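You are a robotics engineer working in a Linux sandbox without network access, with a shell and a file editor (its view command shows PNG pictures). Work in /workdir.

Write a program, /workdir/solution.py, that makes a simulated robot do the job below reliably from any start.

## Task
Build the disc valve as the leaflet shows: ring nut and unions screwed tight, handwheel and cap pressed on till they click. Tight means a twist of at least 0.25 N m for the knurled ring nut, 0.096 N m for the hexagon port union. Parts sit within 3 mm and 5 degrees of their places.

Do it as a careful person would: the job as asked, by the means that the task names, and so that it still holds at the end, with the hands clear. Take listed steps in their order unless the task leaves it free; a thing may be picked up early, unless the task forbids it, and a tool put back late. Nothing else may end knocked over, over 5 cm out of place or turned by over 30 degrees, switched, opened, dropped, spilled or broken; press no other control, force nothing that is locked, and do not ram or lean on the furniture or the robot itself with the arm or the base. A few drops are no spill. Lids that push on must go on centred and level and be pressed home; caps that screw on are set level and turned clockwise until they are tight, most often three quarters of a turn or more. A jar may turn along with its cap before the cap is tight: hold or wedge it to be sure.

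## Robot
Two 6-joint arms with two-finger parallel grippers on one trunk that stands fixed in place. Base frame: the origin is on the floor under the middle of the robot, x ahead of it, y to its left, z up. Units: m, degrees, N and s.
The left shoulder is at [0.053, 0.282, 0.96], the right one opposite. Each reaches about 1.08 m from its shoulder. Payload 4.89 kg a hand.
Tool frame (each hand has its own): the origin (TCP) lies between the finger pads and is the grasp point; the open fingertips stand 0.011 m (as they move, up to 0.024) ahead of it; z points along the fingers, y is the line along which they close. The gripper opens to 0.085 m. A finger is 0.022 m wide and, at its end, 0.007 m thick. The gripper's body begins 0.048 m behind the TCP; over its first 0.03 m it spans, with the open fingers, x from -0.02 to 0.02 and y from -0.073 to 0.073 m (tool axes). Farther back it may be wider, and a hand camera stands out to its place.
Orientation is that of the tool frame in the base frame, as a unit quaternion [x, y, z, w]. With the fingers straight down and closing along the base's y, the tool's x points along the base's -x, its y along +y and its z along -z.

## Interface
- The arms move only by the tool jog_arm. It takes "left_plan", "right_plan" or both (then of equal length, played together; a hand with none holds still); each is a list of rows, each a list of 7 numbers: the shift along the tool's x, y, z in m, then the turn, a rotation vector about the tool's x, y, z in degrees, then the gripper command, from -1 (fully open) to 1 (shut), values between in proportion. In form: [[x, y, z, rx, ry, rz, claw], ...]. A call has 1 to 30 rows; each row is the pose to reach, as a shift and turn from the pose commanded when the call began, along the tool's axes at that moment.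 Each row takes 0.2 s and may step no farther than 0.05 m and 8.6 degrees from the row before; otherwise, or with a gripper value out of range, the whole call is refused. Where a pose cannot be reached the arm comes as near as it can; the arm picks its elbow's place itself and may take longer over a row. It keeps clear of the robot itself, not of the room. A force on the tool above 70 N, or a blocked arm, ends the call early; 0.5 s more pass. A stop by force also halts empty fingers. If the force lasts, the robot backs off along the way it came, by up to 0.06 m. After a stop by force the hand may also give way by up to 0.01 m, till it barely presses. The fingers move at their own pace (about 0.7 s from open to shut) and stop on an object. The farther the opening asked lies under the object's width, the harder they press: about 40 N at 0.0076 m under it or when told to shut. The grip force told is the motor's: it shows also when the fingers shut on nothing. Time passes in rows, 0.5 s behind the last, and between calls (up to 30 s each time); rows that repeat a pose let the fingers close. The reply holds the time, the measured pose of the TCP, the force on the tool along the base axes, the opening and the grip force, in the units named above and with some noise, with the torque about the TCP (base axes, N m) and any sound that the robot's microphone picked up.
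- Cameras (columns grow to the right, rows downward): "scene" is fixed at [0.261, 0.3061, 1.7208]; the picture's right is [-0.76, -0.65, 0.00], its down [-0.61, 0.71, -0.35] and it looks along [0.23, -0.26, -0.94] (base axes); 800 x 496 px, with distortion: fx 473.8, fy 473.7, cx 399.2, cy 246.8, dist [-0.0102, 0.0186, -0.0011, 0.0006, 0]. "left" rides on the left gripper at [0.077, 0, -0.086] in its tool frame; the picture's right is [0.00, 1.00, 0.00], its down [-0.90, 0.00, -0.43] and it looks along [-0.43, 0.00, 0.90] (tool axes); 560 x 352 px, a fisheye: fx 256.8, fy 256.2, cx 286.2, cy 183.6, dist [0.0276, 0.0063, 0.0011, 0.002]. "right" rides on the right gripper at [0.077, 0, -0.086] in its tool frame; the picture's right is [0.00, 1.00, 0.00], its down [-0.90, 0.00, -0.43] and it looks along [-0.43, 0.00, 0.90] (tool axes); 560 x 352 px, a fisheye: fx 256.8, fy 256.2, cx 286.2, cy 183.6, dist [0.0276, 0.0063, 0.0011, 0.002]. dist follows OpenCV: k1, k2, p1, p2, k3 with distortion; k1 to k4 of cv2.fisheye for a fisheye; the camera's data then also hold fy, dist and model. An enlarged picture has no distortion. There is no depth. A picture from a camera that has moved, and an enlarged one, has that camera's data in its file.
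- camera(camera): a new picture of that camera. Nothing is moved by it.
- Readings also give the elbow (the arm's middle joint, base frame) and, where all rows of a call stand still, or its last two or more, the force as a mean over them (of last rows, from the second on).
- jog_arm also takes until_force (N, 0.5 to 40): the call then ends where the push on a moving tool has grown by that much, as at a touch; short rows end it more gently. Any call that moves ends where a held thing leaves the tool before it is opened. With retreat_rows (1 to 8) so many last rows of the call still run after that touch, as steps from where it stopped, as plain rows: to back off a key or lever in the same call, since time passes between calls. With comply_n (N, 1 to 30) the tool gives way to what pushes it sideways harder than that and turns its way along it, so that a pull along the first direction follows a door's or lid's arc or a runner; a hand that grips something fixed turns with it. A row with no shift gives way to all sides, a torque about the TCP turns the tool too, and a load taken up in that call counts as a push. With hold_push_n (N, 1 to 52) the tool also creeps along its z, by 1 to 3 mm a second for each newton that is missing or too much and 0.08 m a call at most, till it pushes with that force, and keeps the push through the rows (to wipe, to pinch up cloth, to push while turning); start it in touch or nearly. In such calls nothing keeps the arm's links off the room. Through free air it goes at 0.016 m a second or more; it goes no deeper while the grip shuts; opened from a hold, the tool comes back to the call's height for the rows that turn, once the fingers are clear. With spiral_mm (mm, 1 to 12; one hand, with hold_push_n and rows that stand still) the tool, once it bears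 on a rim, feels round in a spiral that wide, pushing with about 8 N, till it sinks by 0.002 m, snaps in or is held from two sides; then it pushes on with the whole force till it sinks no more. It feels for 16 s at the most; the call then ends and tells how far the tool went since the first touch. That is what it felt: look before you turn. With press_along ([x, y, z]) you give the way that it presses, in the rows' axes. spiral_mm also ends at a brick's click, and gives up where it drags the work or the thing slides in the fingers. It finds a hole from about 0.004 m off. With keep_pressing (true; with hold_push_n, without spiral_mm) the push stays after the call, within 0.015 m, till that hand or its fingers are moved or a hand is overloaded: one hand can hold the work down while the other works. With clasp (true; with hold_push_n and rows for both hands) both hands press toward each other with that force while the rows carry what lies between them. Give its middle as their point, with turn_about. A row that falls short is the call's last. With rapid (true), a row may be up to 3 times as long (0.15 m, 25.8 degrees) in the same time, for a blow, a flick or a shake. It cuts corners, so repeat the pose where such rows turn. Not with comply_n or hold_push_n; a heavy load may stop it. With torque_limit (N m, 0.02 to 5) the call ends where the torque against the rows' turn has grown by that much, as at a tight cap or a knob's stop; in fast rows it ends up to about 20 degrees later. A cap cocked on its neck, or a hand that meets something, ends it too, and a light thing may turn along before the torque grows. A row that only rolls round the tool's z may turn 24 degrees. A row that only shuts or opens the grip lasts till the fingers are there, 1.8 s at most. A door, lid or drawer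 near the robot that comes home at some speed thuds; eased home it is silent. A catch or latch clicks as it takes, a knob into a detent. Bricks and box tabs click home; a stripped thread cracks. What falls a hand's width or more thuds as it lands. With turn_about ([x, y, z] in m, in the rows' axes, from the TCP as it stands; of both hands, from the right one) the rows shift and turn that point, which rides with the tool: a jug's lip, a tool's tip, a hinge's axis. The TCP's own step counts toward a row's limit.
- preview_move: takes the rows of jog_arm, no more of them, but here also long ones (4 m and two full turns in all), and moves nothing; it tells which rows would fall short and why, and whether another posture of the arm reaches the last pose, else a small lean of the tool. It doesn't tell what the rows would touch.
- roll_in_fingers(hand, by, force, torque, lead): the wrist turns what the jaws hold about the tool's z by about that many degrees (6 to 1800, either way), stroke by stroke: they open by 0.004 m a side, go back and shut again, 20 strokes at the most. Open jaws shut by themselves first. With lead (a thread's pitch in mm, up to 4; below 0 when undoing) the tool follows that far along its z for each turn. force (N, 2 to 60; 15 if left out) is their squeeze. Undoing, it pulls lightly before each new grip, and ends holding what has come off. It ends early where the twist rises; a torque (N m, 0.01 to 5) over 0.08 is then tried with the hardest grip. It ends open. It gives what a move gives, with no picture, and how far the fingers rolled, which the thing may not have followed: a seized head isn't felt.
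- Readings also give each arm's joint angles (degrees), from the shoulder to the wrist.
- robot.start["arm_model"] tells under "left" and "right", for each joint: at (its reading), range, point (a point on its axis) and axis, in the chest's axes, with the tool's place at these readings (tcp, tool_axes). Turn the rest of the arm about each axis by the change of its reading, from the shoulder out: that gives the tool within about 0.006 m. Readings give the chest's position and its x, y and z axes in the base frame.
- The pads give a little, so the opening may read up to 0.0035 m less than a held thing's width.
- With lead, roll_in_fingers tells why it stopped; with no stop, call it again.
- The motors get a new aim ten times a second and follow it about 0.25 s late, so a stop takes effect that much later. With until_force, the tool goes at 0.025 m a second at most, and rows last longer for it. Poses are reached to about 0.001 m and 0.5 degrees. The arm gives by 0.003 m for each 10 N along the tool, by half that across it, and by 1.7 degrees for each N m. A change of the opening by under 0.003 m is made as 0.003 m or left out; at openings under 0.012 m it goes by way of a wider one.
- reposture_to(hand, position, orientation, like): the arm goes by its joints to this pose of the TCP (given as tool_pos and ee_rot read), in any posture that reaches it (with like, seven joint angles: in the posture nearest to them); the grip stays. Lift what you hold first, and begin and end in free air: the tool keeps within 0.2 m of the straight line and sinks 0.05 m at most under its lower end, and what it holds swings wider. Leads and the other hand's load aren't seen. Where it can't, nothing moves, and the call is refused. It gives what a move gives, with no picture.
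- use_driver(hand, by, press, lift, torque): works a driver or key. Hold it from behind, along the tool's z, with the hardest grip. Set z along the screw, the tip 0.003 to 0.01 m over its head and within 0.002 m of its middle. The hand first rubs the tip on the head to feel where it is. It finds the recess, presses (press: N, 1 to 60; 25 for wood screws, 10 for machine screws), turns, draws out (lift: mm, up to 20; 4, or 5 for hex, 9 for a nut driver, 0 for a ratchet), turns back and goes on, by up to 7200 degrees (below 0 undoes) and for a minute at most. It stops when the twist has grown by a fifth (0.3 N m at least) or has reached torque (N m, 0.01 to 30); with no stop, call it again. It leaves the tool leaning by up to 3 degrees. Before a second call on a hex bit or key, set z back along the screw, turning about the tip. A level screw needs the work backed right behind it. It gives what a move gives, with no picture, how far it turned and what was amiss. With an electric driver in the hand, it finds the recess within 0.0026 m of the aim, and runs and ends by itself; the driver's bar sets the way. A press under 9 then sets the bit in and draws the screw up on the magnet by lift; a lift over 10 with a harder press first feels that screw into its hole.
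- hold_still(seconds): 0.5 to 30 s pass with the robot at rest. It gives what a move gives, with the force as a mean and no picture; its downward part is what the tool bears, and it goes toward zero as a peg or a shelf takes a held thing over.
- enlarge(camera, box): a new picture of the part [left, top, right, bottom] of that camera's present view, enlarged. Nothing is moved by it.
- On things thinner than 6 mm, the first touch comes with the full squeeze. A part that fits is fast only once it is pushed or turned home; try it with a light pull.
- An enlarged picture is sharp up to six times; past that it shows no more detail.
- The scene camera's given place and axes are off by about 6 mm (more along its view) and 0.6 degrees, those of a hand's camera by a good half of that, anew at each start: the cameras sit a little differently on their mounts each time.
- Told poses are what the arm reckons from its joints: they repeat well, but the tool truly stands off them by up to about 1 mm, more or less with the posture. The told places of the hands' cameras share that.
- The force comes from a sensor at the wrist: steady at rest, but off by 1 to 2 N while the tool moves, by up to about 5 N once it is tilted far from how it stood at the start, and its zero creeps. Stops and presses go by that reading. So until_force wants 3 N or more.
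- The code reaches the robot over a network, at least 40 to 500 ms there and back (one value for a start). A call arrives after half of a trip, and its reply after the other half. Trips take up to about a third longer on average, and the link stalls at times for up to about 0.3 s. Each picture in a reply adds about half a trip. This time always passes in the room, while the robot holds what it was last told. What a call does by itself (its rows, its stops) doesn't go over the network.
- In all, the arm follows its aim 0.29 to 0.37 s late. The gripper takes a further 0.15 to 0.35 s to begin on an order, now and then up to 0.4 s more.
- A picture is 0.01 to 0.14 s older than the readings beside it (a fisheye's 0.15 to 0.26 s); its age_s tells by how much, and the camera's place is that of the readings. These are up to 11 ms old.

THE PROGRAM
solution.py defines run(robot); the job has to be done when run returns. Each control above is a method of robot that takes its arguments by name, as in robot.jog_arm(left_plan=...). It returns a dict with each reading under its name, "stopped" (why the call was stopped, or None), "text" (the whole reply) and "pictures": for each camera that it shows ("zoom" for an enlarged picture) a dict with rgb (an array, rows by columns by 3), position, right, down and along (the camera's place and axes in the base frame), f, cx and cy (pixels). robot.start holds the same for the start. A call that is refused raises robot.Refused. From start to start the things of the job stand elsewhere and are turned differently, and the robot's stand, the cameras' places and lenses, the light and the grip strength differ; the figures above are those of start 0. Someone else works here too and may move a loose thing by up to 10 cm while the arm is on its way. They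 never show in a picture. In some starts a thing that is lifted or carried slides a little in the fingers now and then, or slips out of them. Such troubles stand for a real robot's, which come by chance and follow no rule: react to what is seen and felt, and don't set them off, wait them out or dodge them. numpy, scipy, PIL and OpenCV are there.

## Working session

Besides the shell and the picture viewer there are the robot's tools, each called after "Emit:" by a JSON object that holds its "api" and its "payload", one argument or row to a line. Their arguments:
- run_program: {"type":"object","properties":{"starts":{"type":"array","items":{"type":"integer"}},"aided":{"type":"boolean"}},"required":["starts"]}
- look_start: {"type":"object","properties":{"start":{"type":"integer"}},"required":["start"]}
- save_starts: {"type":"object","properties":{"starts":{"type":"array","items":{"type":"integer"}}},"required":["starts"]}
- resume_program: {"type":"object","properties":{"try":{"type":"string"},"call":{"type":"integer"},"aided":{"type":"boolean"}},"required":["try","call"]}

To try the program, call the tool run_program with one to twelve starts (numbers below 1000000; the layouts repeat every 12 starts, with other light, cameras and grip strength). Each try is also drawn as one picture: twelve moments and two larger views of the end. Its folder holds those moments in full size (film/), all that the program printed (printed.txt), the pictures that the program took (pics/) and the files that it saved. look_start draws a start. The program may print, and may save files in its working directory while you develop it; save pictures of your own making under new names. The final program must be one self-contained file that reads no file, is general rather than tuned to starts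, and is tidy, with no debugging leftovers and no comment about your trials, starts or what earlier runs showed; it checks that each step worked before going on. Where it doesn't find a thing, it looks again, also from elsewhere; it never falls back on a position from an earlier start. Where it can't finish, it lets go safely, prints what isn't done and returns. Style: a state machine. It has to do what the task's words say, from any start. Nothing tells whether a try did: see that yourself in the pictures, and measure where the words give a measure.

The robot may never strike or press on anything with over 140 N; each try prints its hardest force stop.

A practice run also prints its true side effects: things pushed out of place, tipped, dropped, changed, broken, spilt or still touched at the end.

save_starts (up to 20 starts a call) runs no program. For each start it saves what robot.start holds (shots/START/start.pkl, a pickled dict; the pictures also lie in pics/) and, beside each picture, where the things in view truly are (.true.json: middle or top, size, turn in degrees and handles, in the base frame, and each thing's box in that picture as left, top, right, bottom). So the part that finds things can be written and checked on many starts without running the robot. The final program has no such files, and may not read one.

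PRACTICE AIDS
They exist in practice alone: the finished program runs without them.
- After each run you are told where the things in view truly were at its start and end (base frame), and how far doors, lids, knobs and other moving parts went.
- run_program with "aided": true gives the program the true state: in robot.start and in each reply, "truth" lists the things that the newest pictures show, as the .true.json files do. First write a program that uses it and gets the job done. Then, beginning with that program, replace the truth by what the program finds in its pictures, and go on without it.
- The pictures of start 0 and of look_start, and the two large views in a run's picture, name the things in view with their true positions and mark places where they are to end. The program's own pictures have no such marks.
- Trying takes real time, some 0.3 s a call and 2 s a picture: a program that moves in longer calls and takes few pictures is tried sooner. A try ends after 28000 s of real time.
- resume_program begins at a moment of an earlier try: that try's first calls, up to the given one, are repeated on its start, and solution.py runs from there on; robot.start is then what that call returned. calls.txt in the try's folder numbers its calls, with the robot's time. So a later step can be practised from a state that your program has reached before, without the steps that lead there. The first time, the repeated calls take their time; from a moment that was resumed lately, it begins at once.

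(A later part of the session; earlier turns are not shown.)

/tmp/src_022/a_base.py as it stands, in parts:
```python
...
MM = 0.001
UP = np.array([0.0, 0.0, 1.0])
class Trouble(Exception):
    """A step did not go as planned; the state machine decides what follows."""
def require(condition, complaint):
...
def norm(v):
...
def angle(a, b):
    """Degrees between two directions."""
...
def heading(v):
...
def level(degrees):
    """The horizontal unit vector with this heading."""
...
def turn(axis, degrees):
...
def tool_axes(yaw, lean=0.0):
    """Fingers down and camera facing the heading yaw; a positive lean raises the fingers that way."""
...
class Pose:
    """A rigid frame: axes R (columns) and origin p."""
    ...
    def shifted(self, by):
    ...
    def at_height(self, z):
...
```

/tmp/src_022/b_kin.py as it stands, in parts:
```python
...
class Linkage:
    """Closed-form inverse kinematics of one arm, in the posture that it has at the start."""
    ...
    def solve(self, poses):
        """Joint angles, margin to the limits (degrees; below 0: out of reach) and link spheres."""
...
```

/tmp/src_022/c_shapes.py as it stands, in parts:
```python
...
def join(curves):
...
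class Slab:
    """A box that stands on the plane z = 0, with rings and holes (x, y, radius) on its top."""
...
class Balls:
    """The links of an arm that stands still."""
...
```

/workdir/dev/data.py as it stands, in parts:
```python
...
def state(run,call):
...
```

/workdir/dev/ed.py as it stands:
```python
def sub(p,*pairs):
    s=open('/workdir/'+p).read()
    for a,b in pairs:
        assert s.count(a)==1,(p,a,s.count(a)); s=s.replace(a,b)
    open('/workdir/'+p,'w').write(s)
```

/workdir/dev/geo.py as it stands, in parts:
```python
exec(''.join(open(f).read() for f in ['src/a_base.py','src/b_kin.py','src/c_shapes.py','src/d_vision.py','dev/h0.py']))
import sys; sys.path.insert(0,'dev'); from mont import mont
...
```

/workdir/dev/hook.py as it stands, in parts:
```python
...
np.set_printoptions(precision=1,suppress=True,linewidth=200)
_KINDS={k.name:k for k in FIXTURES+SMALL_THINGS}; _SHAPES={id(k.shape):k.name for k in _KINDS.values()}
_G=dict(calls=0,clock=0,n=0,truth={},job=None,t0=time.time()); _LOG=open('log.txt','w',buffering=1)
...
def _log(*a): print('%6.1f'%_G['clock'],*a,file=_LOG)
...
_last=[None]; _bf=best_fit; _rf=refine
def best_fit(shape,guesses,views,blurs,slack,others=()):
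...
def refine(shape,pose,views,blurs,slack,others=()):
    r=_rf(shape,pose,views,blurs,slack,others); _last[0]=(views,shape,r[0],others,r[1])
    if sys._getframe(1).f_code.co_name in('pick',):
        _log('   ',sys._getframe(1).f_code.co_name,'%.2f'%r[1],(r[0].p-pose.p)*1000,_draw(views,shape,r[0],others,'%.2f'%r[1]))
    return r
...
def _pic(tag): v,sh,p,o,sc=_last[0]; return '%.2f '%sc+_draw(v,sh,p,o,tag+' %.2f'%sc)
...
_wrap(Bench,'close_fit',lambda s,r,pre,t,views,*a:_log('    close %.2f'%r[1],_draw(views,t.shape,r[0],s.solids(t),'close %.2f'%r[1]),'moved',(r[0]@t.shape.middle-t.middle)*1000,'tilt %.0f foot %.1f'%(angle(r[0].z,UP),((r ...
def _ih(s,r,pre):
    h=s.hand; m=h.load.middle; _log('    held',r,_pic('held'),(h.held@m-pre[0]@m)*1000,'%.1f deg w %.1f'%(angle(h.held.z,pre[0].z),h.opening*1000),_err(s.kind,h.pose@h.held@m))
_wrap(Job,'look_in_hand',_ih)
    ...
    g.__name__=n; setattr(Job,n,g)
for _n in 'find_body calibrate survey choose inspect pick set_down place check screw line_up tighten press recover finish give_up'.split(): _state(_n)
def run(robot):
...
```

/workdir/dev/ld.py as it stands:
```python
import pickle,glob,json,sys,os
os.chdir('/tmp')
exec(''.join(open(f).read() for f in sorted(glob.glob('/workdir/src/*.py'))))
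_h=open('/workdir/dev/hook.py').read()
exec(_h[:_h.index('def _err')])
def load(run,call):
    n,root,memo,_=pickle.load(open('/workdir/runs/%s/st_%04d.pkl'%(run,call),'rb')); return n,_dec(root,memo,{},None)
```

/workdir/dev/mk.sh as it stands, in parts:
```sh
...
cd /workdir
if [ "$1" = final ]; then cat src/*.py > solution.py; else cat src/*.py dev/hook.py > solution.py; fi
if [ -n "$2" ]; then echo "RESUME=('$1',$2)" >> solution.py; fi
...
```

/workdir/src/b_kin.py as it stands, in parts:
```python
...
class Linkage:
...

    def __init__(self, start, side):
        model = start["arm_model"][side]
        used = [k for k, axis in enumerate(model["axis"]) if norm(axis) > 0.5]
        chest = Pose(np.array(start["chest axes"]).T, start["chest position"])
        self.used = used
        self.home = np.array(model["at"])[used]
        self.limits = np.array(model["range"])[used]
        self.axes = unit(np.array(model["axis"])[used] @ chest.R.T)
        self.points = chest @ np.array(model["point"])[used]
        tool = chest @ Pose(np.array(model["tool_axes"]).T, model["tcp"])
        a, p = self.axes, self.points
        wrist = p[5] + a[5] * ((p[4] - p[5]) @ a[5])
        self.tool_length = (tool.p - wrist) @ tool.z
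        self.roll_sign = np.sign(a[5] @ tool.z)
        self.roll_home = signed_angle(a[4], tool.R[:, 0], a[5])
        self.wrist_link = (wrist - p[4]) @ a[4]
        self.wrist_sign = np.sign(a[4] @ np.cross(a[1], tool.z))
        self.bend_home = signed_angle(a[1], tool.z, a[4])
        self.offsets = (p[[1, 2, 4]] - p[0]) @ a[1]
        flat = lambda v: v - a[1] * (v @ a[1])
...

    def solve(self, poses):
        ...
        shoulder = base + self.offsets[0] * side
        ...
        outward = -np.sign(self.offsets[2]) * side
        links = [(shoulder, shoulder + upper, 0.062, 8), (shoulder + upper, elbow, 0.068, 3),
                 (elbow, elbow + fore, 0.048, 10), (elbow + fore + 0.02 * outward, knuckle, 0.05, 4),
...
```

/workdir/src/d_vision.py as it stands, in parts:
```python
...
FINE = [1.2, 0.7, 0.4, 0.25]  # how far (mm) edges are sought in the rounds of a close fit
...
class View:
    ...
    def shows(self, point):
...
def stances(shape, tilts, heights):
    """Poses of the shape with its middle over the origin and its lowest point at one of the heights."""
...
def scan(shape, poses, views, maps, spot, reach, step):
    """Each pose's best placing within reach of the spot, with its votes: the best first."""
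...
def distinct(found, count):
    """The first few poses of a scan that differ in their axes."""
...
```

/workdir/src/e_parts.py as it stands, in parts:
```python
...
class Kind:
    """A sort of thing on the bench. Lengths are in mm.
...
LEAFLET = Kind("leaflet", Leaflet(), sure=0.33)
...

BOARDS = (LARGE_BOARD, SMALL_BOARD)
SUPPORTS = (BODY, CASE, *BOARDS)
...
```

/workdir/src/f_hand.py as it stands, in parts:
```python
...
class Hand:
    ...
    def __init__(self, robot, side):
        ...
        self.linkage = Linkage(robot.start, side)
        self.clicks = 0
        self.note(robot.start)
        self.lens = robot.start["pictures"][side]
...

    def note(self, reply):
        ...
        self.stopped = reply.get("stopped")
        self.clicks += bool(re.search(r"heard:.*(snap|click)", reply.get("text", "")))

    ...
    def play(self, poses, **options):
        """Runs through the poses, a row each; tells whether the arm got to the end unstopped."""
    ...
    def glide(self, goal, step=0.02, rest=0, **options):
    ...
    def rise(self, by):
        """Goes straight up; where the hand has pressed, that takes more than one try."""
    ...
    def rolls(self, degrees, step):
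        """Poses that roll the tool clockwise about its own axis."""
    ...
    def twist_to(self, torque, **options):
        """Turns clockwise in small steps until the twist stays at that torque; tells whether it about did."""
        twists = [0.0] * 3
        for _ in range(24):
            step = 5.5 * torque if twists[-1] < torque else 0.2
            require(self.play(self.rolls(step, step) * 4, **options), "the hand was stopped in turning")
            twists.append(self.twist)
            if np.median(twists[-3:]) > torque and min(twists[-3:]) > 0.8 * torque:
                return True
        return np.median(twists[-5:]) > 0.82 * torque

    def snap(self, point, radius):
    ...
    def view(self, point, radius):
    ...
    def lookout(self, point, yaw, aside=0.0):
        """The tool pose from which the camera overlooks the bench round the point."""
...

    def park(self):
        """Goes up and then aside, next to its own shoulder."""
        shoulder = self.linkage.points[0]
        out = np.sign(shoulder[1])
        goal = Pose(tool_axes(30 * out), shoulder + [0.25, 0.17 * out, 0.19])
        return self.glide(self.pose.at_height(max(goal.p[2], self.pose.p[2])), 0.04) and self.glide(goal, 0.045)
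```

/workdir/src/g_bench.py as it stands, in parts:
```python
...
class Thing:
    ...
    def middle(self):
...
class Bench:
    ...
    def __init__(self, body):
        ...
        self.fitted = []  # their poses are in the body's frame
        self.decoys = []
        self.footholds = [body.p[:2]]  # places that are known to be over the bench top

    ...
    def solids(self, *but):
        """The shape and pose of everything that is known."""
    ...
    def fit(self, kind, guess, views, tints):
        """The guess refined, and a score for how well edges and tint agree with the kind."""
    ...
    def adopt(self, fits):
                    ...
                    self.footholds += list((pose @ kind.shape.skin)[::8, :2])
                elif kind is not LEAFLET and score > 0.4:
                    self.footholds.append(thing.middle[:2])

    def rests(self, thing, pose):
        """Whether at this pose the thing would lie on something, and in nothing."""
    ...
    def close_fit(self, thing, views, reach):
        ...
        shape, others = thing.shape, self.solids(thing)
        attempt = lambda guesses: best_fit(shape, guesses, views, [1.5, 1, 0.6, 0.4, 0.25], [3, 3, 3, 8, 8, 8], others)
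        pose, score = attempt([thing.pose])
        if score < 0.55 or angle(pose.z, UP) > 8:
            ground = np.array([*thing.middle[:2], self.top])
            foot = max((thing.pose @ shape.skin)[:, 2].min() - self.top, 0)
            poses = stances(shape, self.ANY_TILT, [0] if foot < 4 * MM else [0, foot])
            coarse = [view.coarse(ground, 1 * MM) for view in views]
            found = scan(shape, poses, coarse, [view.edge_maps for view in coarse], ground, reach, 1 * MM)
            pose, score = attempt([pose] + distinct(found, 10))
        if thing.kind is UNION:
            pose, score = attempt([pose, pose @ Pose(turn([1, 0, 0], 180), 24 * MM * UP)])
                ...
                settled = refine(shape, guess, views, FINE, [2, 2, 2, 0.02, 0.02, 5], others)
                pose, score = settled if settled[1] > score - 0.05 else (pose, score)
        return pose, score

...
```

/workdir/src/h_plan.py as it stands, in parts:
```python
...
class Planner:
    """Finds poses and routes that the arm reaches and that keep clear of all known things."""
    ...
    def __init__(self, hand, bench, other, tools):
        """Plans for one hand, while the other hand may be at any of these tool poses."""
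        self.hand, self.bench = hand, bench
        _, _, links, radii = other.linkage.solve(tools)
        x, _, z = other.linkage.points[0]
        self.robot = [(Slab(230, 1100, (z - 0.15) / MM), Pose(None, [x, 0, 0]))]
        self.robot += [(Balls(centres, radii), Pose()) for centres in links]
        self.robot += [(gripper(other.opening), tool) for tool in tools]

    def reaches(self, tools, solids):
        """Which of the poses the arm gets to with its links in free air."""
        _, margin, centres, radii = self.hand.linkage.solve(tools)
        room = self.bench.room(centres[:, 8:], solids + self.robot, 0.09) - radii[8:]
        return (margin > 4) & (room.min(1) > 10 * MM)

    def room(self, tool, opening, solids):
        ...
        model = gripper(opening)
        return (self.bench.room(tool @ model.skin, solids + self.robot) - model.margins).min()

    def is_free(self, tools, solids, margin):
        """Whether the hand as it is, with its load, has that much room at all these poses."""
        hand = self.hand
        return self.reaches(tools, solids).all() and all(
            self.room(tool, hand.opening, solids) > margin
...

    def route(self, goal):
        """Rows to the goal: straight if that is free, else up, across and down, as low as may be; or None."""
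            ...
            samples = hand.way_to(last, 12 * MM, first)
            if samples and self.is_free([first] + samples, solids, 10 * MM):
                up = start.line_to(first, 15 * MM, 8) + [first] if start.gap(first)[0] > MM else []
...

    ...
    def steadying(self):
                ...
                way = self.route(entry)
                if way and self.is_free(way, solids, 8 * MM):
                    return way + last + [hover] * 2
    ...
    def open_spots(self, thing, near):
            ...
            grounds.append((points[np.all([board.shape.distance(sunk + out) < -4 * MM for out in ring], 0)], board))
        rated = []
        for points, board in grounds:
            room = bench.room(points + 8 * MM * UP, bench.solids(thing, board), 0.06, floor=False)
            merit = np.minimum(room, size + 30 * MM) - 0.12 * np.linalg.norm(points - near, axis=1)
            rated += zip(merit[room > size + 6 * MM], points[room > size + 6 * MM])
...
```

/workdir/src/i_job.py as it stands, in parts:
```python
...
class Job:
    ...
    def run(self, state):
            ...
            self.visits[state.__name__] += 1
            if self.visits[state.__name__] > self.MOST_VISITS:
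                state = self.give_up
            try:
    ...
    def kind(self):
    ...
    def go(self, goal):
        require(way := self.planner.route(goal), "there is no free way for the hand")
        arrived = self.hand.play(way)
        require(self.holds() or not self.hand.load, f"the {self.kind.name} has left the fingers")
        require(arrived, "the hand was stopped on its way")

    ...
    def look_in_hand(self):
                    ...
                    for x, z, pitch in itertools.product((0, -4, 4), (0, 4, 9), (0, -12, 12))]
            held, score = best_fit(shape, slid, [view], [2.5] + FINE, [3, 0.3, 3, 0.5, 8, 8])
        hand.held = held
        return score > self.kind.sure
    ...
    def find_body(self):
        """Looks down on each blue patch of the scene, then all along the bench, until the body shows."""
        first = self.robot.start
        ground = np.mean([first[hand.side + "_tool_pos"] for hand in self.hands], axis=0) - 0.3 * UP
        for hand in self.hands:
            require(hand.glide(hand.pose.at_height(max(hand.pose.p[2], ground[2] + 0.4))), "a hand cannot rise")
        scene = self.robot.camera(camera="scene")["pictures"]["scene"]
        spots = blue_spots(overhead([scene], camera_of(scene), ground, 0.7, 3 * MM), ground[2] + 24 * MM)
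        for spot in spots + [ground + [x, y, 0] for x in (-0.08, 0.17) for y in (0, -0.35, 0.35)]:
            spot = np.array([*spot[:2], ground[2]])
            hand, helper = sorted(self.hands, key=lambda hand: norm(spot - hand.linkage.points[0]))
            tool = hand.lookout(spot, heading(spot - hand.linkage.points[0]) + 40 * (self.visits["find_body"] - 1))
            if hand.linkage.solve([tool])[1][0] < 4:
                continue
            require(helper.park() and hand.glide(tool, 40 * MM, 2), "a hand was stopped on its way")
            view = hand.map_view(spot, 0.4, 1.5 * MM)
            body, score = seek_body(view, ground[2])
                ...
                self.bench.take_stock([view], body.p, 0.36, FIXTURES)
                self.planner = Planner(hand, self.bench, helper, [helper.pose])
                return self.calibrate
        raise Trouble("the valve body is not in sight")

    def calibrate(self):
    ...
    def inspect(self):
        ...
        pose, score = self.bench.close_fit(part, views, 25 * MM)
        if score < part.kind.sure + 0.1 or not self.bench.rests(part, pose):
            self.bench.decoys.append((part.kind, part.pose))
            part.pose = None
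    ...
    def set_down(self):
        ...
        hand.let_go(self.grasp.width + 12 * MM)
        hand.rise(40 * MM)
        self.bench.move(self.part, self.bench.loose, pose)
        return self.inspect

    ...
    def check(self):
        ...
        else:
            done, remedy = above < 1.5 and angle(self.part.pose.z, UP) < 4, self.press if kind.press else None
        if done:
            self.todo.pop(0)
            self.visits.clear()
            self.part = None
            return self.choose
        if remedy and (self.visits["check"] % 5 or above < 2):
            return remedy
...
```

Emit:
{"api": "run_program", "payload": {
  "starts": [15]
}}

```text
start 15: the program ran to its end; ended at 8 s after 19 calls; force stops 0; side effects: none; picture: runs/025_start15/film.png
truly, at the start (base frame, m): blue valve body middle [0.467, -0.001, 0.759], turned 39.0 degrees; white valve seat middle [0.557, 0.064, 0.745], turned -112.0 degrees; slotted valve spindle middle [0.566, -0.141, 0.781], turned -24.0 degrees; bronze thrust bearing middle [0.523, 0.125, 0.747], turned -38.0 degrees; brass valve bonnet middle [0.614, -0.093, 0.771], turned 148.0 degrees; knurled ring nut middle [0.609, 0.005, 0.763], turned 64.0 degrees; hexagon port union middle [0.446, 0.206, 0.748], turned -161.0 degrees; hexagon port union middle [0.366, 0.096, 0.748], turned -42.0 degrees; red valve handwheel middle [0.513, -0.091, 0.765], turned 61.0 degrees; white handwheel cap middle [0.369, 0.017, 0.748], turned 75.0 degrees; steel plug gauge middle [0.547, 0.229, 0.78], turned 169.0 degrees; steel ring gauge middle [0.619, 0.308, 0.751], turned -121.0 degrees; wooden gauge case middle [0.704, 0.136, 0.753], turned -135.0 degrees; black kit board middle [0.587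, -0.066, 0.748], turned -135.0 degrees; disc valve leaflet middle [0.778, -0.127, 0.873], turned -135.0 degrees; black kit board middle [0.426, 0.094, 0.748], turned -135.0 degrees
truly, at the end (base frame, m): blue valve body middle [0.467, -0.001, 0.759], turned 39.0 degrees; white valve seat middle [0.557, 0.064, 0.745], turned -112.0 degrees; slotted valve spindle middle [0.566, -0.141, 0.781], turned -24.0 degrees; bronze thrust bearing middle [0.523, 0.125, 0.747], turned -38.0 degrees; brass valve bonnet middle [0.614, -0.093, 0.771], turned 148.0 degrees; knurled ring nut middle [0.609, 0.005, 0.763], turned 64.0 degrees; hexagon port union middle [0.446, 0.206, 0.748], turned -161.0 degrees; hexagon port union middle [0.366, 0.096, 0.748], turned -42.0 degrees; red valve handwheel middle [0.513, -0.091, 0.765], turned 61.0 degrees; white handwheel cap middle [0.369, 0.017, 0.748], turned 75.0 degrees; black kit board middle [0.426, 0.094, 0.748], turned -135.0 degrees; steel plug gauge middle [0.547, 0.229, 0.78], turned 169.0 degrees; black kit board middle [0.587, -0.066, 0.748], turned -135.0 degrees; wooden gauge case middle [0.704, 0.136, 0.753], turned -135.0 degrees; steel ring gauge middle [0.619, 0.308, 0.751], turned -121.0 degrees; disc valve leaflet middle [0.778, -0.127, 0.873], turned -135.0 degrees
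row 9, 10 (row 9: the arm would meet the other arm; short by 0.008 m and 4.0 degrees; no clear posture reaches the last pose from here; it does with the tool turned by [-7.0, 7.0, -12.0] degrees about the base axes)
[0.418, 0.124, 0.817] -45 50 180 [ 60.6  45.8  84.3 112.4 137.6 -66.5] | right hand would fall short: row 19, 20 (row 19: the arm would meet the other arm; short by 0.008 m and 8.0 degrees; no clear posture reaches the last pose from here; it does with the tool turned by [7.0, -7.0, 12.0] degrees about the base axes)
[0.418, 0.124, 0.817] -45 45 0 [ 59.4  44.2  85.9 116.1 133.2 110. ] | every row is in reach
[0.418, 0.124, 0.817] -45 57 0 [ 62.   48.3  81.9 106.  143.3 119.2] | right hand would fall short: row 9, 10, 11 (row 9: the arm would meet the other arm; short by 0.008 m and 4.0 degrees; no clear posture reaches the last pose from here; it does with the tool turned by [-6.0, 6.0, -13.0] degrees about the base axes)
[0.45, 0.05, 0.817] -45 50 0 [ 54.9  40.8  96.7 125.9 139.  105.2] | every row is in reach
[0.45, 0.05, 0.817] -45 57 0 [ 56.4  43.1  95.1 121.2 145.3 110.4] | every row is in reach
[0.5, -0.1, 0.817] -70 50 0 [ 40.2  36.4 101.6 115.6 136.  119.8] | every row is in reach
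[0.5, -0.1, 0.817] -70 57 0 [ 41.8  39.1  99.  108.3 141.2 126.3] | every row is in reach
[0.5, -0.1, 0.817] -70 65 0 [ 43.2  42.3  95.4  97.6 146.4 135.4] | every row is in reach
[0.418, 0.124, 0.817] 135 55 0 [  27.    39.8   97.9  113.9   38.8 -119.6] | every row is in reach
[0.418, 0.124, 0.817] 45 55 0 [ 44.7  45.5 123.  223.4  89.8  -0.2] | every row is in reach
[0.418, 0.124, 0.817] -135 55 0 [ 44.8  68.2  33.6  46.8  90.1 179.9] | right hand would fall short: row 19, 20 (row 19: joint 6 at its end (1 is at the shoulder); short by 0.004 m and 5.0 degrees; no clear posture reaches the last pose from here; it does with the tool turned by [12.0, 12.0, -25.0] degrees about the base axes)
[0.418, 0.124, 0.817] 0 55 0 [ 60.   46.2 109.2 191.  135.2  44.8] | every row is in reach
[0.418, 0.124, 0.817] -20 55 0 [ 62.2  45.1 100.4 156.5 144.2  76.5] | every row is in reach
[0.3, 0.2, 0.817] 0 0 0 [ 57.2  35.5  93.5 129.   90.   57.2] | every row is in reach
[0.3, 0.2, 0.817] -45 25 0 [ 65.5  41.4  83.9 116.  113.3 112.5] | right hand would fall short: row 7, 8 (row 7: the arm would meet the other arm; short by 0.025 m and 6.0 degrees; no clear posture reaches the last pose from here; it does with the tool turned by [1.0, 14.0, -4.0] degrees about the base axes)
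```

```bash
cd /workdir; cat > /tmp/q.py <<'EOF'
exec(open('/workdir/dev/ld.py').read())
n,j=load('024_start15',434); h=j.hand; o=j.helper
print(o.linkage.points*1000, o.linkage.offsets)
_,_,oc,orad=o.linkage.solve([o.pose])
def tool(p,head,lean,roll): return Pose(tool_axes(head,lean)@turn(UP,roll),p)
for p,head,lean in [([.418,.124,.817],-45,45),([.418,.124,.817],-45,47),([.418,.124,.817],-45,50),([.418,.124,.817],0,55),([.418,.124,.817],-20,55),([.3,.2,.817],0,0),([.3,.2,.817],-45,19),([.3,.2,.817],-45,25)]:
    _,_,c,r=h.linkage.solve([tool(p,head,lean,0)])
    d=np.linalg.norm(c[0][:,None]-oc[0][None],axis=2)-r[:,None]-orad[None]; i,k=np.unravel_index(d.argmin(),d.shape)
    print(head,lean,'gap %.0f'%(d.min()*1000),i,k,c[0][i]*1000,oc[0][k]*1000, 'wrist1',c[0][21]*1000,c[0][24]*1000)
EOF
python3 /tmp/q.py
```

```text
[[  60.1  419.9  959.9]
 [  58.5  281.9  959.9]
 [ 130.9  412.1 1378.9]
 [ 503.5  407.7 1257.1]
 [ 502.   280.7 1257.1]
 [ 602.2  278.8 1157.3]] [-0.1 -0.  -0.1]
-45 45 gap 33 29 1 [ 287.   255.  1002.2] [ 165.9  326.1 1012.1] wrist1 [ 374.3   86.8 1012.3] [ 247.7  161.5 1012.3]
-45 47 gap 27 29 1 [282.5 259.5 995.7] [ 165.9  326.1 1012.1] wrist1 [ 371.8   92.1 1008.6] [ 244.6  165.8 1008.6]
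-45 50 gap 20 29 1 [276.1 265.9 985.4] [ 165.9  326.1 1012.1] wrist1 [ 368.2  100.  1003. ] [ 240.2  172.1 1003. ]
0 55 gap 99 29 2 [203.4 124.  967.3] [ 151.   299.  1064.3] wrist1 [306.3 -20.  897.7] [179.1  53.6 897.7]
-20 55 gap 37 29 1 [216.3 197.4 967.3] [ 165.9  326.1 1012.1] wrist1 [315.9  36.4 936.7] [185.9 105.  936.7]
0 0 gap 67 28 2 [ 300.  200. 1059.] [ 151.   299.  1064.3] wrist1 [ 369.5   36.4 1059. ] [ 245.9  116.  1059. ]
-45 19 gap -11 29 2 [ 239.7  260.3 1064.7] [ 151.   299.  1064.3] wrist1 [ 332.1  101.5 1056.8] [ 200.3  166.6 1056.8]
-45 25 gap -34 29 2 [ 221.7  278.3 1054.4] [ 151.   299.  1064.3] wrist1 [ 320.7  121.7 1052.5] [ 186.9  182.5 1052.5]
```

```bash
cd /workdir; python3 - <<'EOF'
import re,glob
for f in sorted(glob.glob('runs/024_start*/log.txt')):
    L=open(f).read().split('\n'); i=0
    while i<len(L):
        if '== tighten' in L[i]:
            T=[];Z=[];F=[];k=i+1
            while '==' not in L[k]:
                m=re.search(r'twist_to .* z ([\d.]+) F \[(.*)\] T (-?[\d.]+)',L[k])
                if m: T.append('%d'%round(float(m.group(3))*100)); Z.append(m.group(1)); F.append(m.group(2).split()[-1])
                k+=1
            pre=[l for l in L[:i] if ' body ' in l][-1]; post=[l for l in L[k:] if ' body ' in l][0]
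            y=lambda l: re.search(r'\] (-?[\d.]+) ',l).group(1)
            print(f[9:16],L[i].split()[3],' '.join(T),'| z',Z[0],Z[-1],'F',F[0],F[-1],'yaw',y(pre),y(post))
        i+=1
EOF
for s in 12 15 23; do grep -B4 -A1 "feel True" runs/024_start$s/log.txt | grep -A5 -E "held" | grep -v union | head -8 | cut -c1-150; echo; done
```

```text
 453.0     held True 0.67 f051 [-0.9 -0.9  0.7] 0.3 deg w 27.2  true d[-1.2 -0.5 -1.1] tilt 90
 458.2    ! jog_arm stopped in row 5 (left hand): the force on the tool changed by as much as was asked; the commanded pose now li
 458.2     feel True [ 0.3 -0.   0.8] F [0.5 0.5 0.5]
--
 708.3     feel False [ 0.4 -0.1 -0. ] F [1.1 2.8 1.8]
--
 715.3     held True 0.59 f073 [-0.   0.1 -0.8] 0.6 deg w 19.5  true d[-0.8 -0.2  0.2] tilt 0
 719.4    ! jog_arm stopped in row 5 (left hand): the force on the tool changed by as much as was asked; the commanded pose now li

 171.4     held True 0.82 f028 [-0.2 -0.9  0.3] 0.2 deg w 23.9  true d[0.  0.3 0.1] tilt 0
 171.4     body True 0.76 f029 [ 0.1 -0.  -0.1] 39.6  true d[ 0.7 -0.  -0.4] tilt 0
 178.3    ! jog_arm stopped in row 19 (right hand): the force on the tool changed by as much as was asked; the commanded pose now 
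 178.3     feel True [0.  0.2 4.4] F [-0.2 -0.5 -1.3]
 180.8 == place bonnet call 99 real 323 rss 353
 182.1     held True 0.80 f030 [-0.1 -0.  -0. ] 0.4 deg w 23.9  true d[-0.1 -0.4  0.2] tilt 1
 182.1     body True 0.76 f031 [0.2 0.  0. ] 39.6  true d[-0.1  0.  -0.4] tilt 0
 189.4    ! jog_arm stopped in row 19 (right hand): the force on the tool changed by as much as was asked; the commanded pose now 

 109.6     held True 0.49 f016 [ 0.1 -0.3 -0.3] 0.8 deg w 12.0  true d[-0.1  0.2  0.8] tilt 1
 109.6     body True 0.67 f017 [0.3 0.2 0.1] 54.0  true d[-0.6 -0.2 -0.3] tilt 0
 116.4    ! jog_arm stopped in row 9 (left hand): the force on the tool changed by as much as was asked; the commanded pose now li
 116.4     feel True [-0.1  0.2  4.8] F [0.5 0.1 0.4]
 118.0 == place spindle call 61 real 219 rss 352
 119.3     held True 0.48 f018 [0.1 0.  1.8] 0.3 deg w 11.5  true d[-1.4 -0.1  0.2] tilt 0
 119.3     body True 0.67 f019 [-0.1  0.2  0.1] 54.1  true d[-0.7 -0.  -0.3] tilt 0
 126.0    ! jog_arm stopped in row 9 (left hand): the force on the tool changed by as much as was asked; the commanded pose now li
Traceback (most recent call last):
  File "<stdin>", line 13, in <module>
  File "<stdin>", line 12, in <lambda>
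AttributeError: 'NoneType' object has no attribute 'group'
```

```bash
cd /workdir; cat > dev/tw.py <<'EOF'
import re,glob,sys
for f in sorted(glob.glob('runs/%s_start*/log.txt'%sys.argv[1])):
    L=open(f).read().split('\n'); i=0
    while i<len(L):
        if '== tighten' in L[i]:
            T=[];Z=[];F=[];k=i+1
            while '==' not in L[k]:
                m=re.search(r'twist_to .* z ([\d.]+) F \[(.*)\] T (-?[\d.]+)',L[k])
                if m: T.append('%d'%round(float(m.group(3))*100)); Z.append(m.group(1)); F.append(m.group(2).split()[-1])
                k+=1
            ok=lambda l: re.search(r' body True',l)
            pre=[l for l in L[:i] if ok(l)][-1]; post=[l for l in L[k:] if ok(l)][0]
            y=lambda l: re.search(r'\] (-?[\d.]+)',l).group(1)
            if T: print(f[14:].split('/')[0],L[i].split()[3],' '.join(T),'| z',Z[0],Z[-1],'F',F[0],F[-1],'yaw',y(pre),y(post))
        i+=1
EOF
python3 dev/tw.py 024; sed -n '/== place bonnet/,/== inspect ring/p' runs/024_start15/log.txt | cut -c1-130;  sed -n '/== place spindle/,/== inspect bear/p' runs/024_start23/log.txt | cut -c1-130; sed -n '/== place seat/,/== inspect spin/p' runs/024_start12/log.txt | cut -c1-130
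```

```text
12 ring 6 15 24 20 40 25 34 50 41 | z 56.2 55.9 F 1.1 0.3 yaw 40.6 39.8
12 port 5 14 10 11 14 12 14 12 15 11 17 10 19 13 18 | z 51.3 51.0 F 9.1 8.7 yaw 39.8 39.7
12 port 13 10 8 12 10 13 11 12 14 15 18 14 12 14 14 16 13 18 | z 51.1 50.8 F 9.7 9.3 yaw 39.2 39.4
15 ring -2 0 20 13 33 29 51 -4 50 34 43 | z 56.3 56.3 F 0. 0.1 yaw 38.9 38.4
15 port 8 10 11 8 12 12 14 13 14 10 9 16 15 14 12 12 17 14 19 | z 50.7 50.6 F 9.1 8.4 yaw 38.3 38.3
18 ring 2 9 27 22 22 41 26 22 48 33 49 | z 57.1 57.1 F 1.6 0.3 yaw 46.4 45.0
18 port 8 9 9 10 14 12 8 13 14 15 11 16 15 15 16 8 13 9 24 26 27 | z 51.9 51.6 F 9.4 8.6 yaw 45.2 44.7
18 port 10 12 12 10 10 12 14 14 16 12 10 12 16 12 14 18 14 26 | z 51.8 51.6 F 8.5 8.6 yaw 43.8 43.6
22 ring 2 3 8 19 24 31 43 29 51 45 50 | z 56.6 56.8 F 1.5 0.8 yaw 39.9 39.2
22 port 8 10 10 8 12 10 12 14 12 14 14 12 12 12 14 14 8 16 16 18 14 22 | z 51.6 51.2 F 8.5 8.7 yaw 39.5 39.2
22 port 11 9 14 15 17 12 17 15 15 18 12 18 14 18 | z 51.8 51.7 F 8.7 9. yaw 37.8 38.0
23 ring -2 16 30 22 39 21 32 26 46 28 50 47 42 | z 56.4 56.4 F 2. -0.1 yaw 44.4 43.7
23 port 8 8 8 7 11 8 12 13 13 10 12 14 16 16 | z 51.3 51.1 F 8.5 8.9 yaw 43.3 43.3
23 port 5 7 8 9 10 10 12 12 10 12 12 10 14 15 16 14 13 16 15 8 21 18 21 | z 51.2 50.8 F 10. 8.5 yaw 42.9 42.3
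25 ring 3 -11 9 -9 22 44 8 0 17 65 51 44 | z 57.9 57.6 F 3.7 1. yaw 38.1 36.5
25 port 9 12 15 14 13 13 15 14 16 16 | z 52.2 52.1 F 8.6 8.7 yaw 35.9 35.7
25 port 10 12 16 14 14 12 14 16 16 16 18 | z 52.8 52.7 F 9.8 9.2 yaw 36.1 36.2
26 ring -8 -11 1 5 25 15 39 6 60 44 18 62 43 -1 16 31 35 27 41 13 69 62 35 | z 55.8 56.2 F 0.9 1.3 yaw 44.3 43.2
26 port 10 12 10 14 14 16 14 12 12 18 18 12 14 12 14 16 16 22 22 | z 51.1 50.6 F 9.5 8.7 yaw 43.4 43.8
26 port 10 10 10 12 10 9 14 11 16 16 11 14 13 14 17 17 | z 51.9 51.2 F 8.9 8.7 yaw 43.2 43.3
 167.2 == place bonnet call 93 real 304 rss 353
 171.4     held True 0.82 f028 [-0.2 -0.9  0.3] 0.2 deg w 23.9  true d[0.  0.3 0.1] tilt 0
 171.4     body True 0.76 f029 [ 0.1 -0.  -0.1] 39.6  true d[ 0.7 -0.  -0.4] tilt 0
 178.3    ! jog_arm stopped in row 19 (right hand): the force on the tool changed by as much as was asked; the commanded pose now 
 178.3     feel True [0.  0.2 4.4] F [-0.2 -0.5 -1.3]
 180.8 == place bonnet call 99 real 323 rss 353
 182.1     held True 0.80 f030 [-0.1 -0.  -0. ] 0.4 deg w 23.9  true d[-0.1 -0.4  0.2] tilt 1
 182.1     body True 0.76 f031 [0.2 0.  0. ] 39.6  true d[-0.1  0.  -0.4] tilt 0
 189.4    ! jog_arm stopped in row 19 (right hand): the force on the tool changed by as much as was asked; the commanded pose now 
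 189.4     feel True [ 0.3 -0.3  2. ] F [0.  0.  0.4]
 191.6 == check bonnet call 106 real 342 rss 353
 194.0     body True 0.77 f032 [ 0.4 -0.5 -0. ] 39.5  true d[ 0.3 -0.5 -0.4] tilt 0
 194.0     part True 0.85 f033 [ 0.1 -0.1 32.8] tilt 0.0 spin -2  true d[ 0.5 -0.5 -0.1] tilt 0
 194.0 == inspect ring nut call 109 real 348 rss 353
 105.7 == place spindle call 55 real 196 rss 352
 109.6     held True 0.49 f016 [ 0.1 -0.3 -0.3] 0.8 deg w 12.0  true d[-0.1  0.2  0.8] tilt 1
 109.6     body True 0.67 f017 [0.3 0.2 0.1] 54.0  true d[-0.6 -0.2 -0.3] tilt 0
 116.4    ! jog_arm stopped in row 9 (left hand): the force on the tool changed by as much as was asked; the commanded pose now li
 116.4     feel True [-0.1  0.2  4.8] F [0.5 0.1 0.4]
 118.0 == place spindle call 61 real 219 rss 352
 119.3     held True 0.48 f018 [0.1 0.  1.8] 0.3 deg w 11.5  true d[-1.4 -0.1  0.2] tilt 0
 119.3     body True 0.67 f019 [-0.1  0.2  0.1] 54.1  true d[-0.7 -0.  -0.3] tilt 0
 126.0    ! jog_arm stopped in row 9 (left hand): the force on the tool changed by as much as was asked; the commanded pose now li
 126.0     feel True [-0.4  0.5  3. ] F [ 0.3 -0.2  0.8]
 128.4 == check spindle call 68 real 236 rss 352
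 130.8     body True 0.68 f020 [ 0.3 -0.2  0.2] 54.0  true d[-0.4 -0.2 -0.3] tilt 0
 130.8     part True 0.58 f021 [ 0.2  0.1 18.3] tilt 0.2 spin 3  true d[-0.4 -0.  -0. ] tilt 0
 130.8 == inspect bearing call 71 real 243 rss 352
  91.3 == place seat call 36 real 181 rss 337
  95.6     held True 0.64 f010 [ 0.4  0.2 -0.7] 0.1 deg w 35.5  true d[-1.5 -0.8 -0.4] tilt 0
  95.6     body True 0.60 f011 [-0.  -0.   0.1] 46.0  true d[-0.7 -0.6 -0.1] tilt 0
 100.0     feel False [ 0.5 -0.2  1.6] F [-1.5  0.7  3.5]
 101.3 == place seat call 42 real 199 rss 337
 102.8     held True 0.64 f012 [ 0. -0. -0.] 0.1 deg w 35.5  true d[-0.8 -0.6  0.8] tilt 0
 102.8     body True 0.62 f013 [0.1 0.  0.3] 46.0  true d[-0.6 -0.6 -0.1] tilt 0
 107.2     feel False [-0.   0.1  0.3] F [ 0.6 -0.9 -0.1]
 110.0 == check seat call 49 real 216 rss 337
 111.5     body True 0.67 f014 [-0.1  0.4  0.1] 46.0  true d[-0.8 -0.2 -0.1] tilt 0
 111.5     part True 0.71 f015 [ 0.2  0.1 16.3] tilt 0.5 spin -0  true d[-0.7 -0.1  0.2] tilt 0
 111.5 == inspect spindle call 52 real 223 rss 337
```

```bash
cd /workdir; cat > /tmp/e3.py <<'EOF'
exec(open('dev/ed.py').read())
sub('src/f_hand.py',('''        twists = [0.0] * 3
        for _ in range(24):
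            step = 5.5 * torque if twists[-1] < torque else 0.2
            require(self.play(self.rolls(step, step) * 4, **options), "the hand was stopped in turning")
            twists.append(self.twist)
            if np.median(twists[-3:]) > torque and min(twists[-3:]) > 0.8 * torque:
                return True
        return np.median(twists[-5:]) > 0.82 * torque
''','''        twists = [0.0] * 3
        while len(twists) < 30 and sorted(twists)[-3] < torque:
            step = 5.5 * torque if twists[-1] < torque else 0.2
            require(self.play(self.rolls(step, step) * 4, **options), "the hand was stopped in turning")
            twists.append(self.twist)
        return sorted(twists)[-3] > 0.87 * torque
'''),
('''"""Turns clockwise in small steps until the twist stays at that torque; tells whether it about did."""''',
 '''"""Turns clockwise in small steps until three readings show that torque; tells whether they about do."""'''),
('''        self.clicks = 0
        self.note''','''        self.clicks = self.knocks = 0
        self.note'''),
('''        self.clicks += bool(''','''        self.knocks += bool(re.search(r"passed its limit|blocked", self.stopped or ""))
        self.clicks += bool('''),
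('''    def park(self):
        """Goes up and then aside, next to its own shoulder."""
        shoulder = self.linkage.points[0]
        out = np.sign(shoulder[1])
        goal = Pose(tool_axes(30 * out), shoulder + [0.25, 0.17 * out, 0.19])
        return self.glide(self.pose.at_height(max(goal.p[2], self.pose.p[2])), 0.04) and self.glide(goal, 0.045)
''','''    def parked(self, swing):
        """The tool pose with the arm drawn straight back from how it began, and swung outwards by so many degrees."""
        base = self.linkage.points[0]
        yaw = heading(self.linkage.axes[1]) - 90 + np.sign(base[1]) * swing
        return Pose(tool_axes(yaw), base + 0.27 * level(yaw) + self.linkage.offsets[2] * level(yaw + 90) + 0.23 * UP)
'''))
sub('src/e_parts.py',('''BOARDS = (LARGE''','''WALL = Slab(4000, 100, 3000)
BOARDS = (LARGE'''))
sub('src/g_bench.py',('''        self.decoys = []
''','''        self.decoys = []  # (kind, pose) of what looked like a thing from afar, but not from near by
        self.walls = []  # the room is taken to end where the leaflet leans back to
'''),
('''                elif kind is not LEAFLET and score > 0.4:
''','''                elif kind is LEAFLET:
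                    self.walls = self.walls or [(WALL, pose @ Pose(None, [0, 0.21, -1]))]
                elif score > 0.4:
'''),
('''        attempt = lambda guesses: best_fit(shape, guesses, views, [1.5, 1, 0.6, 0.4, 0.25], [3, 3, 3, 8, 8, 8], others)
        pose, score = attempt([thing.pose])
        if score < 0.55 or angle(pose.z, UP) > 8:
            ground = np.array([*thing.middle[:2], self.top])
            foot = max((thing.pose @ shape.skin)[:, 2].min() - self.top, 0)
            poses = stances(shape, self.ANY_TILT, [0] if foot < 4 * MM else [0, foot])
            coarse = [view.coarse(ground, 1 * MM) for view in views]
            found = scan(shape, poses, coarse, [view.edge_maps for view in coarse], ground, reach, 1 * MM)
            pose, score = attempt([pose] + distinct(found, 10))
''','''
        def attempt(guesses):
            fits = [refine(shape, guess, views, [1.5, 1, 0.6, 0.4, 0.25], [3, 3, 3, 8, 8, 8], others)
                    for guess in guesses]
            return max(((pose, score * self.rests(thing, pose)) for pose, score in fits), key=lambda fit: fit[1])

        pose, score = attempt([thing.pose])
        if score < 0.55 or angle(pose.z, UP) > 8:
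            ground = np.array([*thing.middle[:2], self.top])
            heights = [0] + [t.shape.height for t in self.loose if t.pose and t.kind in SUPPORTS
                             and t.shape.distance(t.pose.inv @ ground) < reach]
            heights.append(max((thing.pose @ shape.skin)[:, 2].min() - self.top, 0))
            poses = stances(shape, self.ANY_TILT, np.unique(np.round(np.array(heights) / (4 * MM))) * 4 * MM)
            coarse = [view.coarse(ground, 1 * MM) for view in views]
            found = scan(shape, poses, coarse, [view.edge_maps for view in coarse], ground, reach, 1 * MM)
            pose, score = attempt([pose] + distinct([pair for pair in found[:150] if self.rests(thing, pair[1])], 10))
'''),
('''pose, score = settled if settled[1] > score - 0.05 else (pose, score)''','''pose, score = settled if score and settled[1] > score - 0.05 else (pose, score)'''))
sub('src/h_plan.py',('''        self.robot += [(Balls(centres, radii), Pose()) for centres in links]
''','''        radii[:Linkage.UPPER_ARM] += 22 * MM
        self.robot += [(Balls(centres, radii), Pose()) for centres in links]
'''),
('''        self.hand, self.bench = hand, bench
''','''        self.hand, self.bench = hand, bench
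        self.caution = 0.0  # room that the arm's links keep on top of the usual
'''),
('''    def reaches(self, tools, solids):
        """Which of the poses the arm gets to with its links in free air."""
        _, margin, centres, radii = self.hand.linkage.solve(tools)
        room = self.bench.room(centres[:, 8:], solids + self.robot, 0.09) - radii[8:]
        return (margin > 4) & (room.min(1) > 10 * MM)
''','''    def reaches(self, tools, solids, in_passing=False):
        """Which of the poses the arm gets to with its links in free air; in passing it needs less to spare."""
        _, margin, centres, radii = self.hand.linkage.solve(tools)
        moving = slice(Linkage.UPPER_ARM, None)
        room = self.bench.room(centres[:, moving], solids + self.robot + self.bench.walls, 0.13) - radii[moving]
        degrees, distance = (1, 6 * MM) if in_passing else (5, 12 * MM + self.caution)
        return (margin > degrees) & (room.min(1) > distance)
'''),
('''solids + self.robot) - model.margins''','''solids + self.robot + self.bench.walls) - model.margins'''),
('''    def is_free(self, tools, solids, margin):''','''    def is_free(self, tools, solids, margin, in_passing=False):'''),
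('''        return self.reaches(tools, solids).all() and all(''','''        return self.reaches(tools, solids, in_passing).all() and all('''),
('''self.is_free([first] + samples, solids, 10 * MM):''','''self.is_free([first] + samples, solids, 10 * MM, in_passing=True):'''),
('''if way and self.is_free(way, solids, 8 * MM):''','''if way and self.is_free(way, solids, 8 * MM, in_passing=True):'''),
('''        rated = []
        for points, board in grounds:
            room = bench.room(points + 8 * MM * UP, bench.solids(thing, board), 0.06, floor=False)
''','''        rated, doubtful = [], [(kind.shape, pose) for kind, pose in bench.decoys]
        for points, board in grounds:
            room = bench.room(points + 8 * MM * UP, bench.solids(thing, board) + doubtful, 0.06, floor=False)
'''))
sub('src/b_kin.py',('''    def __init__(self, start, side):''','''    UPPER_ARM = 8  # so many of the link spheres make up the upper arm

    def __init__(self, start, side):'''),('0.062, 8),','0.062, self.UPPER_ARM),'))
sub('src/i_job.py',('''            if self.visits[state.__name__] > self.MOST_VISITS:
''','''            if self.visits[state.__name__] > self.MOST_VISITS or sum(hand.knocks for hand in self.hands) > 2:
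'''),
('''        arrived = self.hand.play(way)
''','''        arrived = self.hand.play(way)
        self.planner.caution += 15 * MM * (not arrived and not self.hand.stopped)
'''),
('''            held, score = best_fit(shape, slid, [view], [2.5] + FINE, [3, 0.3, 3, 0.5, 8, 8])
''','''            fits = [refine(shape, guess, [view], [2.5] + FINE, [3, 0.3, 3, 0.5, 8, 8]) for guess in slid]
            held, score = max(fits + [(held, score)], key=lambda fit: fit[1] - 8 * norm(fit[0] @ shape.middle - middle))
'''),
('''        """Looks down on each blue patch of the scene, then all along the bench, until the body shows."""
        first = self.robot.start
        ground = np.mean([first[hand.side + "_tool_pos"] for hand in self.hands], axis=0) - 0.3 * UP
''','''        """Looks down towards each blue patch of the scene, then from other places, until the body shows.

        The room is not known yet, so the hands stay between where they began and the robot.
        """
        between = np.mean([self.robot.start[hand.side + "_tool_pos"] for hand in self.hands], axis=0)
        ground = between * [0.85, 0.85, 1] - 0.3 * UP
'''),
('''ground, 0.7, 3 * MM), ground[2] + 24 * MM)
        for spot in spots + [ground + [x, y, 0] for x in (-0.08, 0.17) for y in (0, -0.35, 0.35)]:
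''','''ground, 0.45, 3 * MM), ground[2] + 24 * MM)
        for spot in spots + [ground + [0, y, 0] for y in (0, -0.2, 0.2)]:
'''),
('''            tool = hand.lookout(spot, heading(spot - hand.linkage.points[0]) + 40 * (self.visits["find_body"] - 1))
''','''            yaw = heading(spot - hand.linkage.points[0]) + 40 * (self.visits["find_body"] - 1)
            tool = hand.lookout(np.clip(spot, ground - 0.07, ground + 0.07), yaw)
'''),
('''            require(helper.park() and hand.glide(tool, 40 * MM, 2), "a hand was stopped on its way")
''','''            require(helper.glide(helper.parked(0), 35 * MM) and hand.glide(tool, 35 * MM, 2),
                    "a hand was stopped on its way")
'''),
('''                self.planner = Planner(hand, self.bench, helper, [helper.pose])
                return self.calibrate
        raise Trouble("the valve body is not in sight")
''','''                return self.make_room
        raise Trouble("the valve body is not in sight")

    def make_room(self):
        """Swings the other arm aside, as far as the wall allows."""
        hand, helper, bench = self.hand, self.helper, self.bench
        planner = Planner(helper, bench, hand, [hand.pose])
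        goals = [helper.parked(swing) for swing in (35, 25, 15) if bench.walls]
        ways = (planner.route(goal) for goal in goals if planner.is_free([goal], bench.solids(), 20 * MM))
        if way := next(filter(None, ways), None):
            require(helper.play(way), "the other hand was stopped on its way")
        self.planner = Planner(hand, bench, helper, [helper.pose])
        return self.calibrate
'''),
('''        if score < part.kind.sure + 0.1 or not self.bench.rests(part, pose):
''','''        if score < 0.39:
'''),
('''            done, remedy = above < 1.5 and angle(self.part.pose.z, UP) < 4, self.press if kind.press else None
''','''            done = above < (1.5 if kind.press else 2.5) and angle(self.part.pose.z, UP) < 4
            remedy = self.press if kind.press else None
'''),
('''            self.part = None
            return self.choose
''','''            self.part, self.planner.caution = None, 0.0
            return self.choose
'''),
('''        hand.rise(40 * MM)
        return self.survey
''','''        if hand.pose.p[2] < bench.top + 0.25:
            hand.rise(40 * MM)
        else:
            over_bench = [*np.mean(bench.footholds, axis=0), bench.top + 0.3]
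            hand.glide(hand.pose.shifted(0.3 * (over_bench - hand.pose.p)))
        return self.survey
'''))
sub('dev/hook.py',("'find_body calibrate","'find_body make_room calibrate"),
("""    if sys._getframe(1).f_code.co_name in('pick',):""","""    if sys._getframe(1).f_code.co_name in('pick',):"""),
("""def _ih(s,r,pre):
    h=s.hand; m=h.load.middle; _log('    held',r,_pic('held'),""","""def _ih(s,r,pre):
    h=s.hand; m=h.load.middle; v,sh,_,o,_=_last[0]; _last[0]=(v,sh,h.held,o,_rf(sh,h.held,v,[.25],[.01]*6)[1]); _log('    held',r,_pic('held'),"""),
("_SHAPES={id(k.shape):k.name for k in _KINDS.values()}","_KINDS['wall']=Kind('wall',WALL); _SHAPES={id(k.shape):k.name for k in _KINDS.values()}"))
EOF
python3 /tmp/e3.py; awk 'length>120{print FILENAME": "FNR": "length}' src/*.py; dev/mk.sh; cat dev/a2.py; sed -n 227,291p src/c_shapes.py
```

```text
2203 solution.py
exec(open('/workdir/dev/data.py').read())
class Fake:
    def __init__(s,start): s.start=start
for i in map(int,sys.argv[1].split(',')):
    D=load(i); start=pickle.load(open(f'/workdir/shots/{i}/start.pkl','rb')); r=Fake(start); job=Job(r)
    b=Bench(Pose(turn(UP,heading(D['B'].R[:,0])),D['B'].p))
    for t,(n,P) in zip(b.loose,pickle.load(open(f'/tmp/stock{i}.pkl','rb'))): t.pose=P and Pose(*P)
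    for k,x in STEPS[:5]:
        t=[t for t in b.loose if t.kind is k][0]; b.move(t,b.fitted,Pose(None,[0,0,k.home*MM]))
    hand,helper=sorted(job.hands,key=lambda h:norm(b.body.pose.p-h.linkage.points[0]))
    sh=helper.linkage.points[0]; out=np.sign(sh[1]); helper.pose=Pose(tool_axes(30*out),sh+[.25,.17*out,.19]); helper.opening=0; helper.claw=1
    hand.opening=.064; job.hand,job.helper,job.bench,job.part=hand,helper,b,t; job.todo=list(STEPS[4:]); job.planner=Planner(hand,b,helper,[helper.pose])
    t0=time.time(); along=heading(b.body.pose.R[:,0]); yaws=along+15+np.arange(0,360,30)
    tools=job.planner.uprights(job.site(33)+(.003+tip_reach(.0536))*UP,sorted(yaws,key=lambda yaw:abs(wrap(yaw-15-along,180))),.064,t)
    tool,way=job.plan_help(tools)
    if way:
        J,m,_,_=helper.linkage.solve(way); P=b.body.pose.inv@way[-1]
        print(i,hand.side,b.body.pose.p[:2],'%.0f'%along,'tool',tools.index(tool),'rows',len(way),'lean %.0f'%angle(way[-1].z,-UP),'p',P.p*1000,'camup',way[-1].R[2,0]>0,'margin %.0f'%m.min(),'maxstep %.0f'%np.abs(np.diff(J,axis=0)).max(),'%.1fs'%(time.time()-t0))
    else: print(i,hand.side,b.body.pose.p[:2],'NONE',len(tools),'%.1fs'%(time.time()-t0))
class Balls:
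    """The links of an arm that stands still."""

    def __init__(self, centres, radii):
        self.centres, self.radii = centres, radii
        self.middle = centres.mean(0)
        self.size = (np.linalg.norm(centres - self.middle, axis=1) + radii).max()

    def distance(self, points):
        return (np.linalg.norm(points[..., None, :] - self.centres, axis=-1) - self.radii).min(-1)


def tip_reach(opening):
    """How far the fingertips stand ahead of the TCP at this opening."""
    return math.sqrt(0.0575 ** 2 - (opening / 2 - 0.0055) ** 2) - 0.033


class Gripper:
    """The hand at one opening, as boxes in the tool frame.

    skin holds points on their faces, and margins how much room each of these points wants.
    """

    middle, size = np.array([0.02, 0, -0.07]), 0.12

    def __init__(self, opening):
        g, t = opening / 2 / MM, tip_reach(opening) / MM
        swing = math.atan2(t + 33, g - 5.5) - math.atan2(44, 37) - 0.13
        crank = (30.6 + 32 * math.cos(swing), -83.5 + 32 * math.sin(swing))
        finger = [((g + 3.75, t), (g + 3.75, t - 40), 22, 7.5, 4, 0),
                  ((g + 11, t - 6.5), (g + 11, t - 45), 22, 7, 6, 0),
                  ((g + 1, t - 47), (g + 32, t - 51), 30, 14, 8, 1),
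                  ((g + 7.5, t - 44.5), (13, -82), 40, 14, 10, 2),
                  ((g + 25.5, t - 47), (crank[0] + 2, crank[1] - 7), 27, 15, 9, 2),
                  ((30.6, -83.5), crank, 27, 18, 12, 3)]
        self.boxes, self.skin, self.margins = [], np.zeros((0, 3)), np.zeros(0)
        for start, end, width, thickness, spacing, margin in finger:
            for mirror in (-1, 1):
                a, b = (np.array([0, mirror * y, z]) for y, z in (start, end))
                self.add(turn_onto(UP, a - b), (a + b) / 2, [width, thickness, norm(a - b)], spacing, margin)
        for centre, sizes, tilt in (((0, 0, -70), (34, 50, 44), 0), ((0, 0, -128), (76, 80, 80), 0),
                                    ((-45, 0, -102), (22, 34, 46), 0), ((81, 0, -99), (26, 30, 30), -25.5),
                                    ((54, 0, -114), (40, 20, 10), -25.5)):
            self.add(turn([0, 1, 0], tilt), np.array(centre), sizes, 12, 5)

    def add(self, R, centre, sizes, spacing, margin):
        frame, half = Pose(R, centre * MM), np.array(sizes) * MM / 2
        lines = [np.linspace(-1, 1, math.ceil(size / spacing) + 1) for size in sizes]
        grid = np.stack(np.meshgrid(*lines), -1).reshape(-1, 3)
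        points = frame @ (grid[np.abs(grid).max(1) == 1] * half)
        self.boxes.append((frame.inv, half))
        self.skin = np.vstack([self.skin, points])
        self.margins = np.append(self.margins, np.full(len(points), margin * MM))

    def distance(self, points):
        return np.min([box_depth(inverse @ points, half) for inverse, half in self.boxes], axis=0)


@functools.lru_cache(maxsize=None)
def gripper_of(half_millimetres):
    return Gripper(half_millimetres * MM / 2)


def gripper(opening):
    return gripper_of(round(2 * opening / MM))
```

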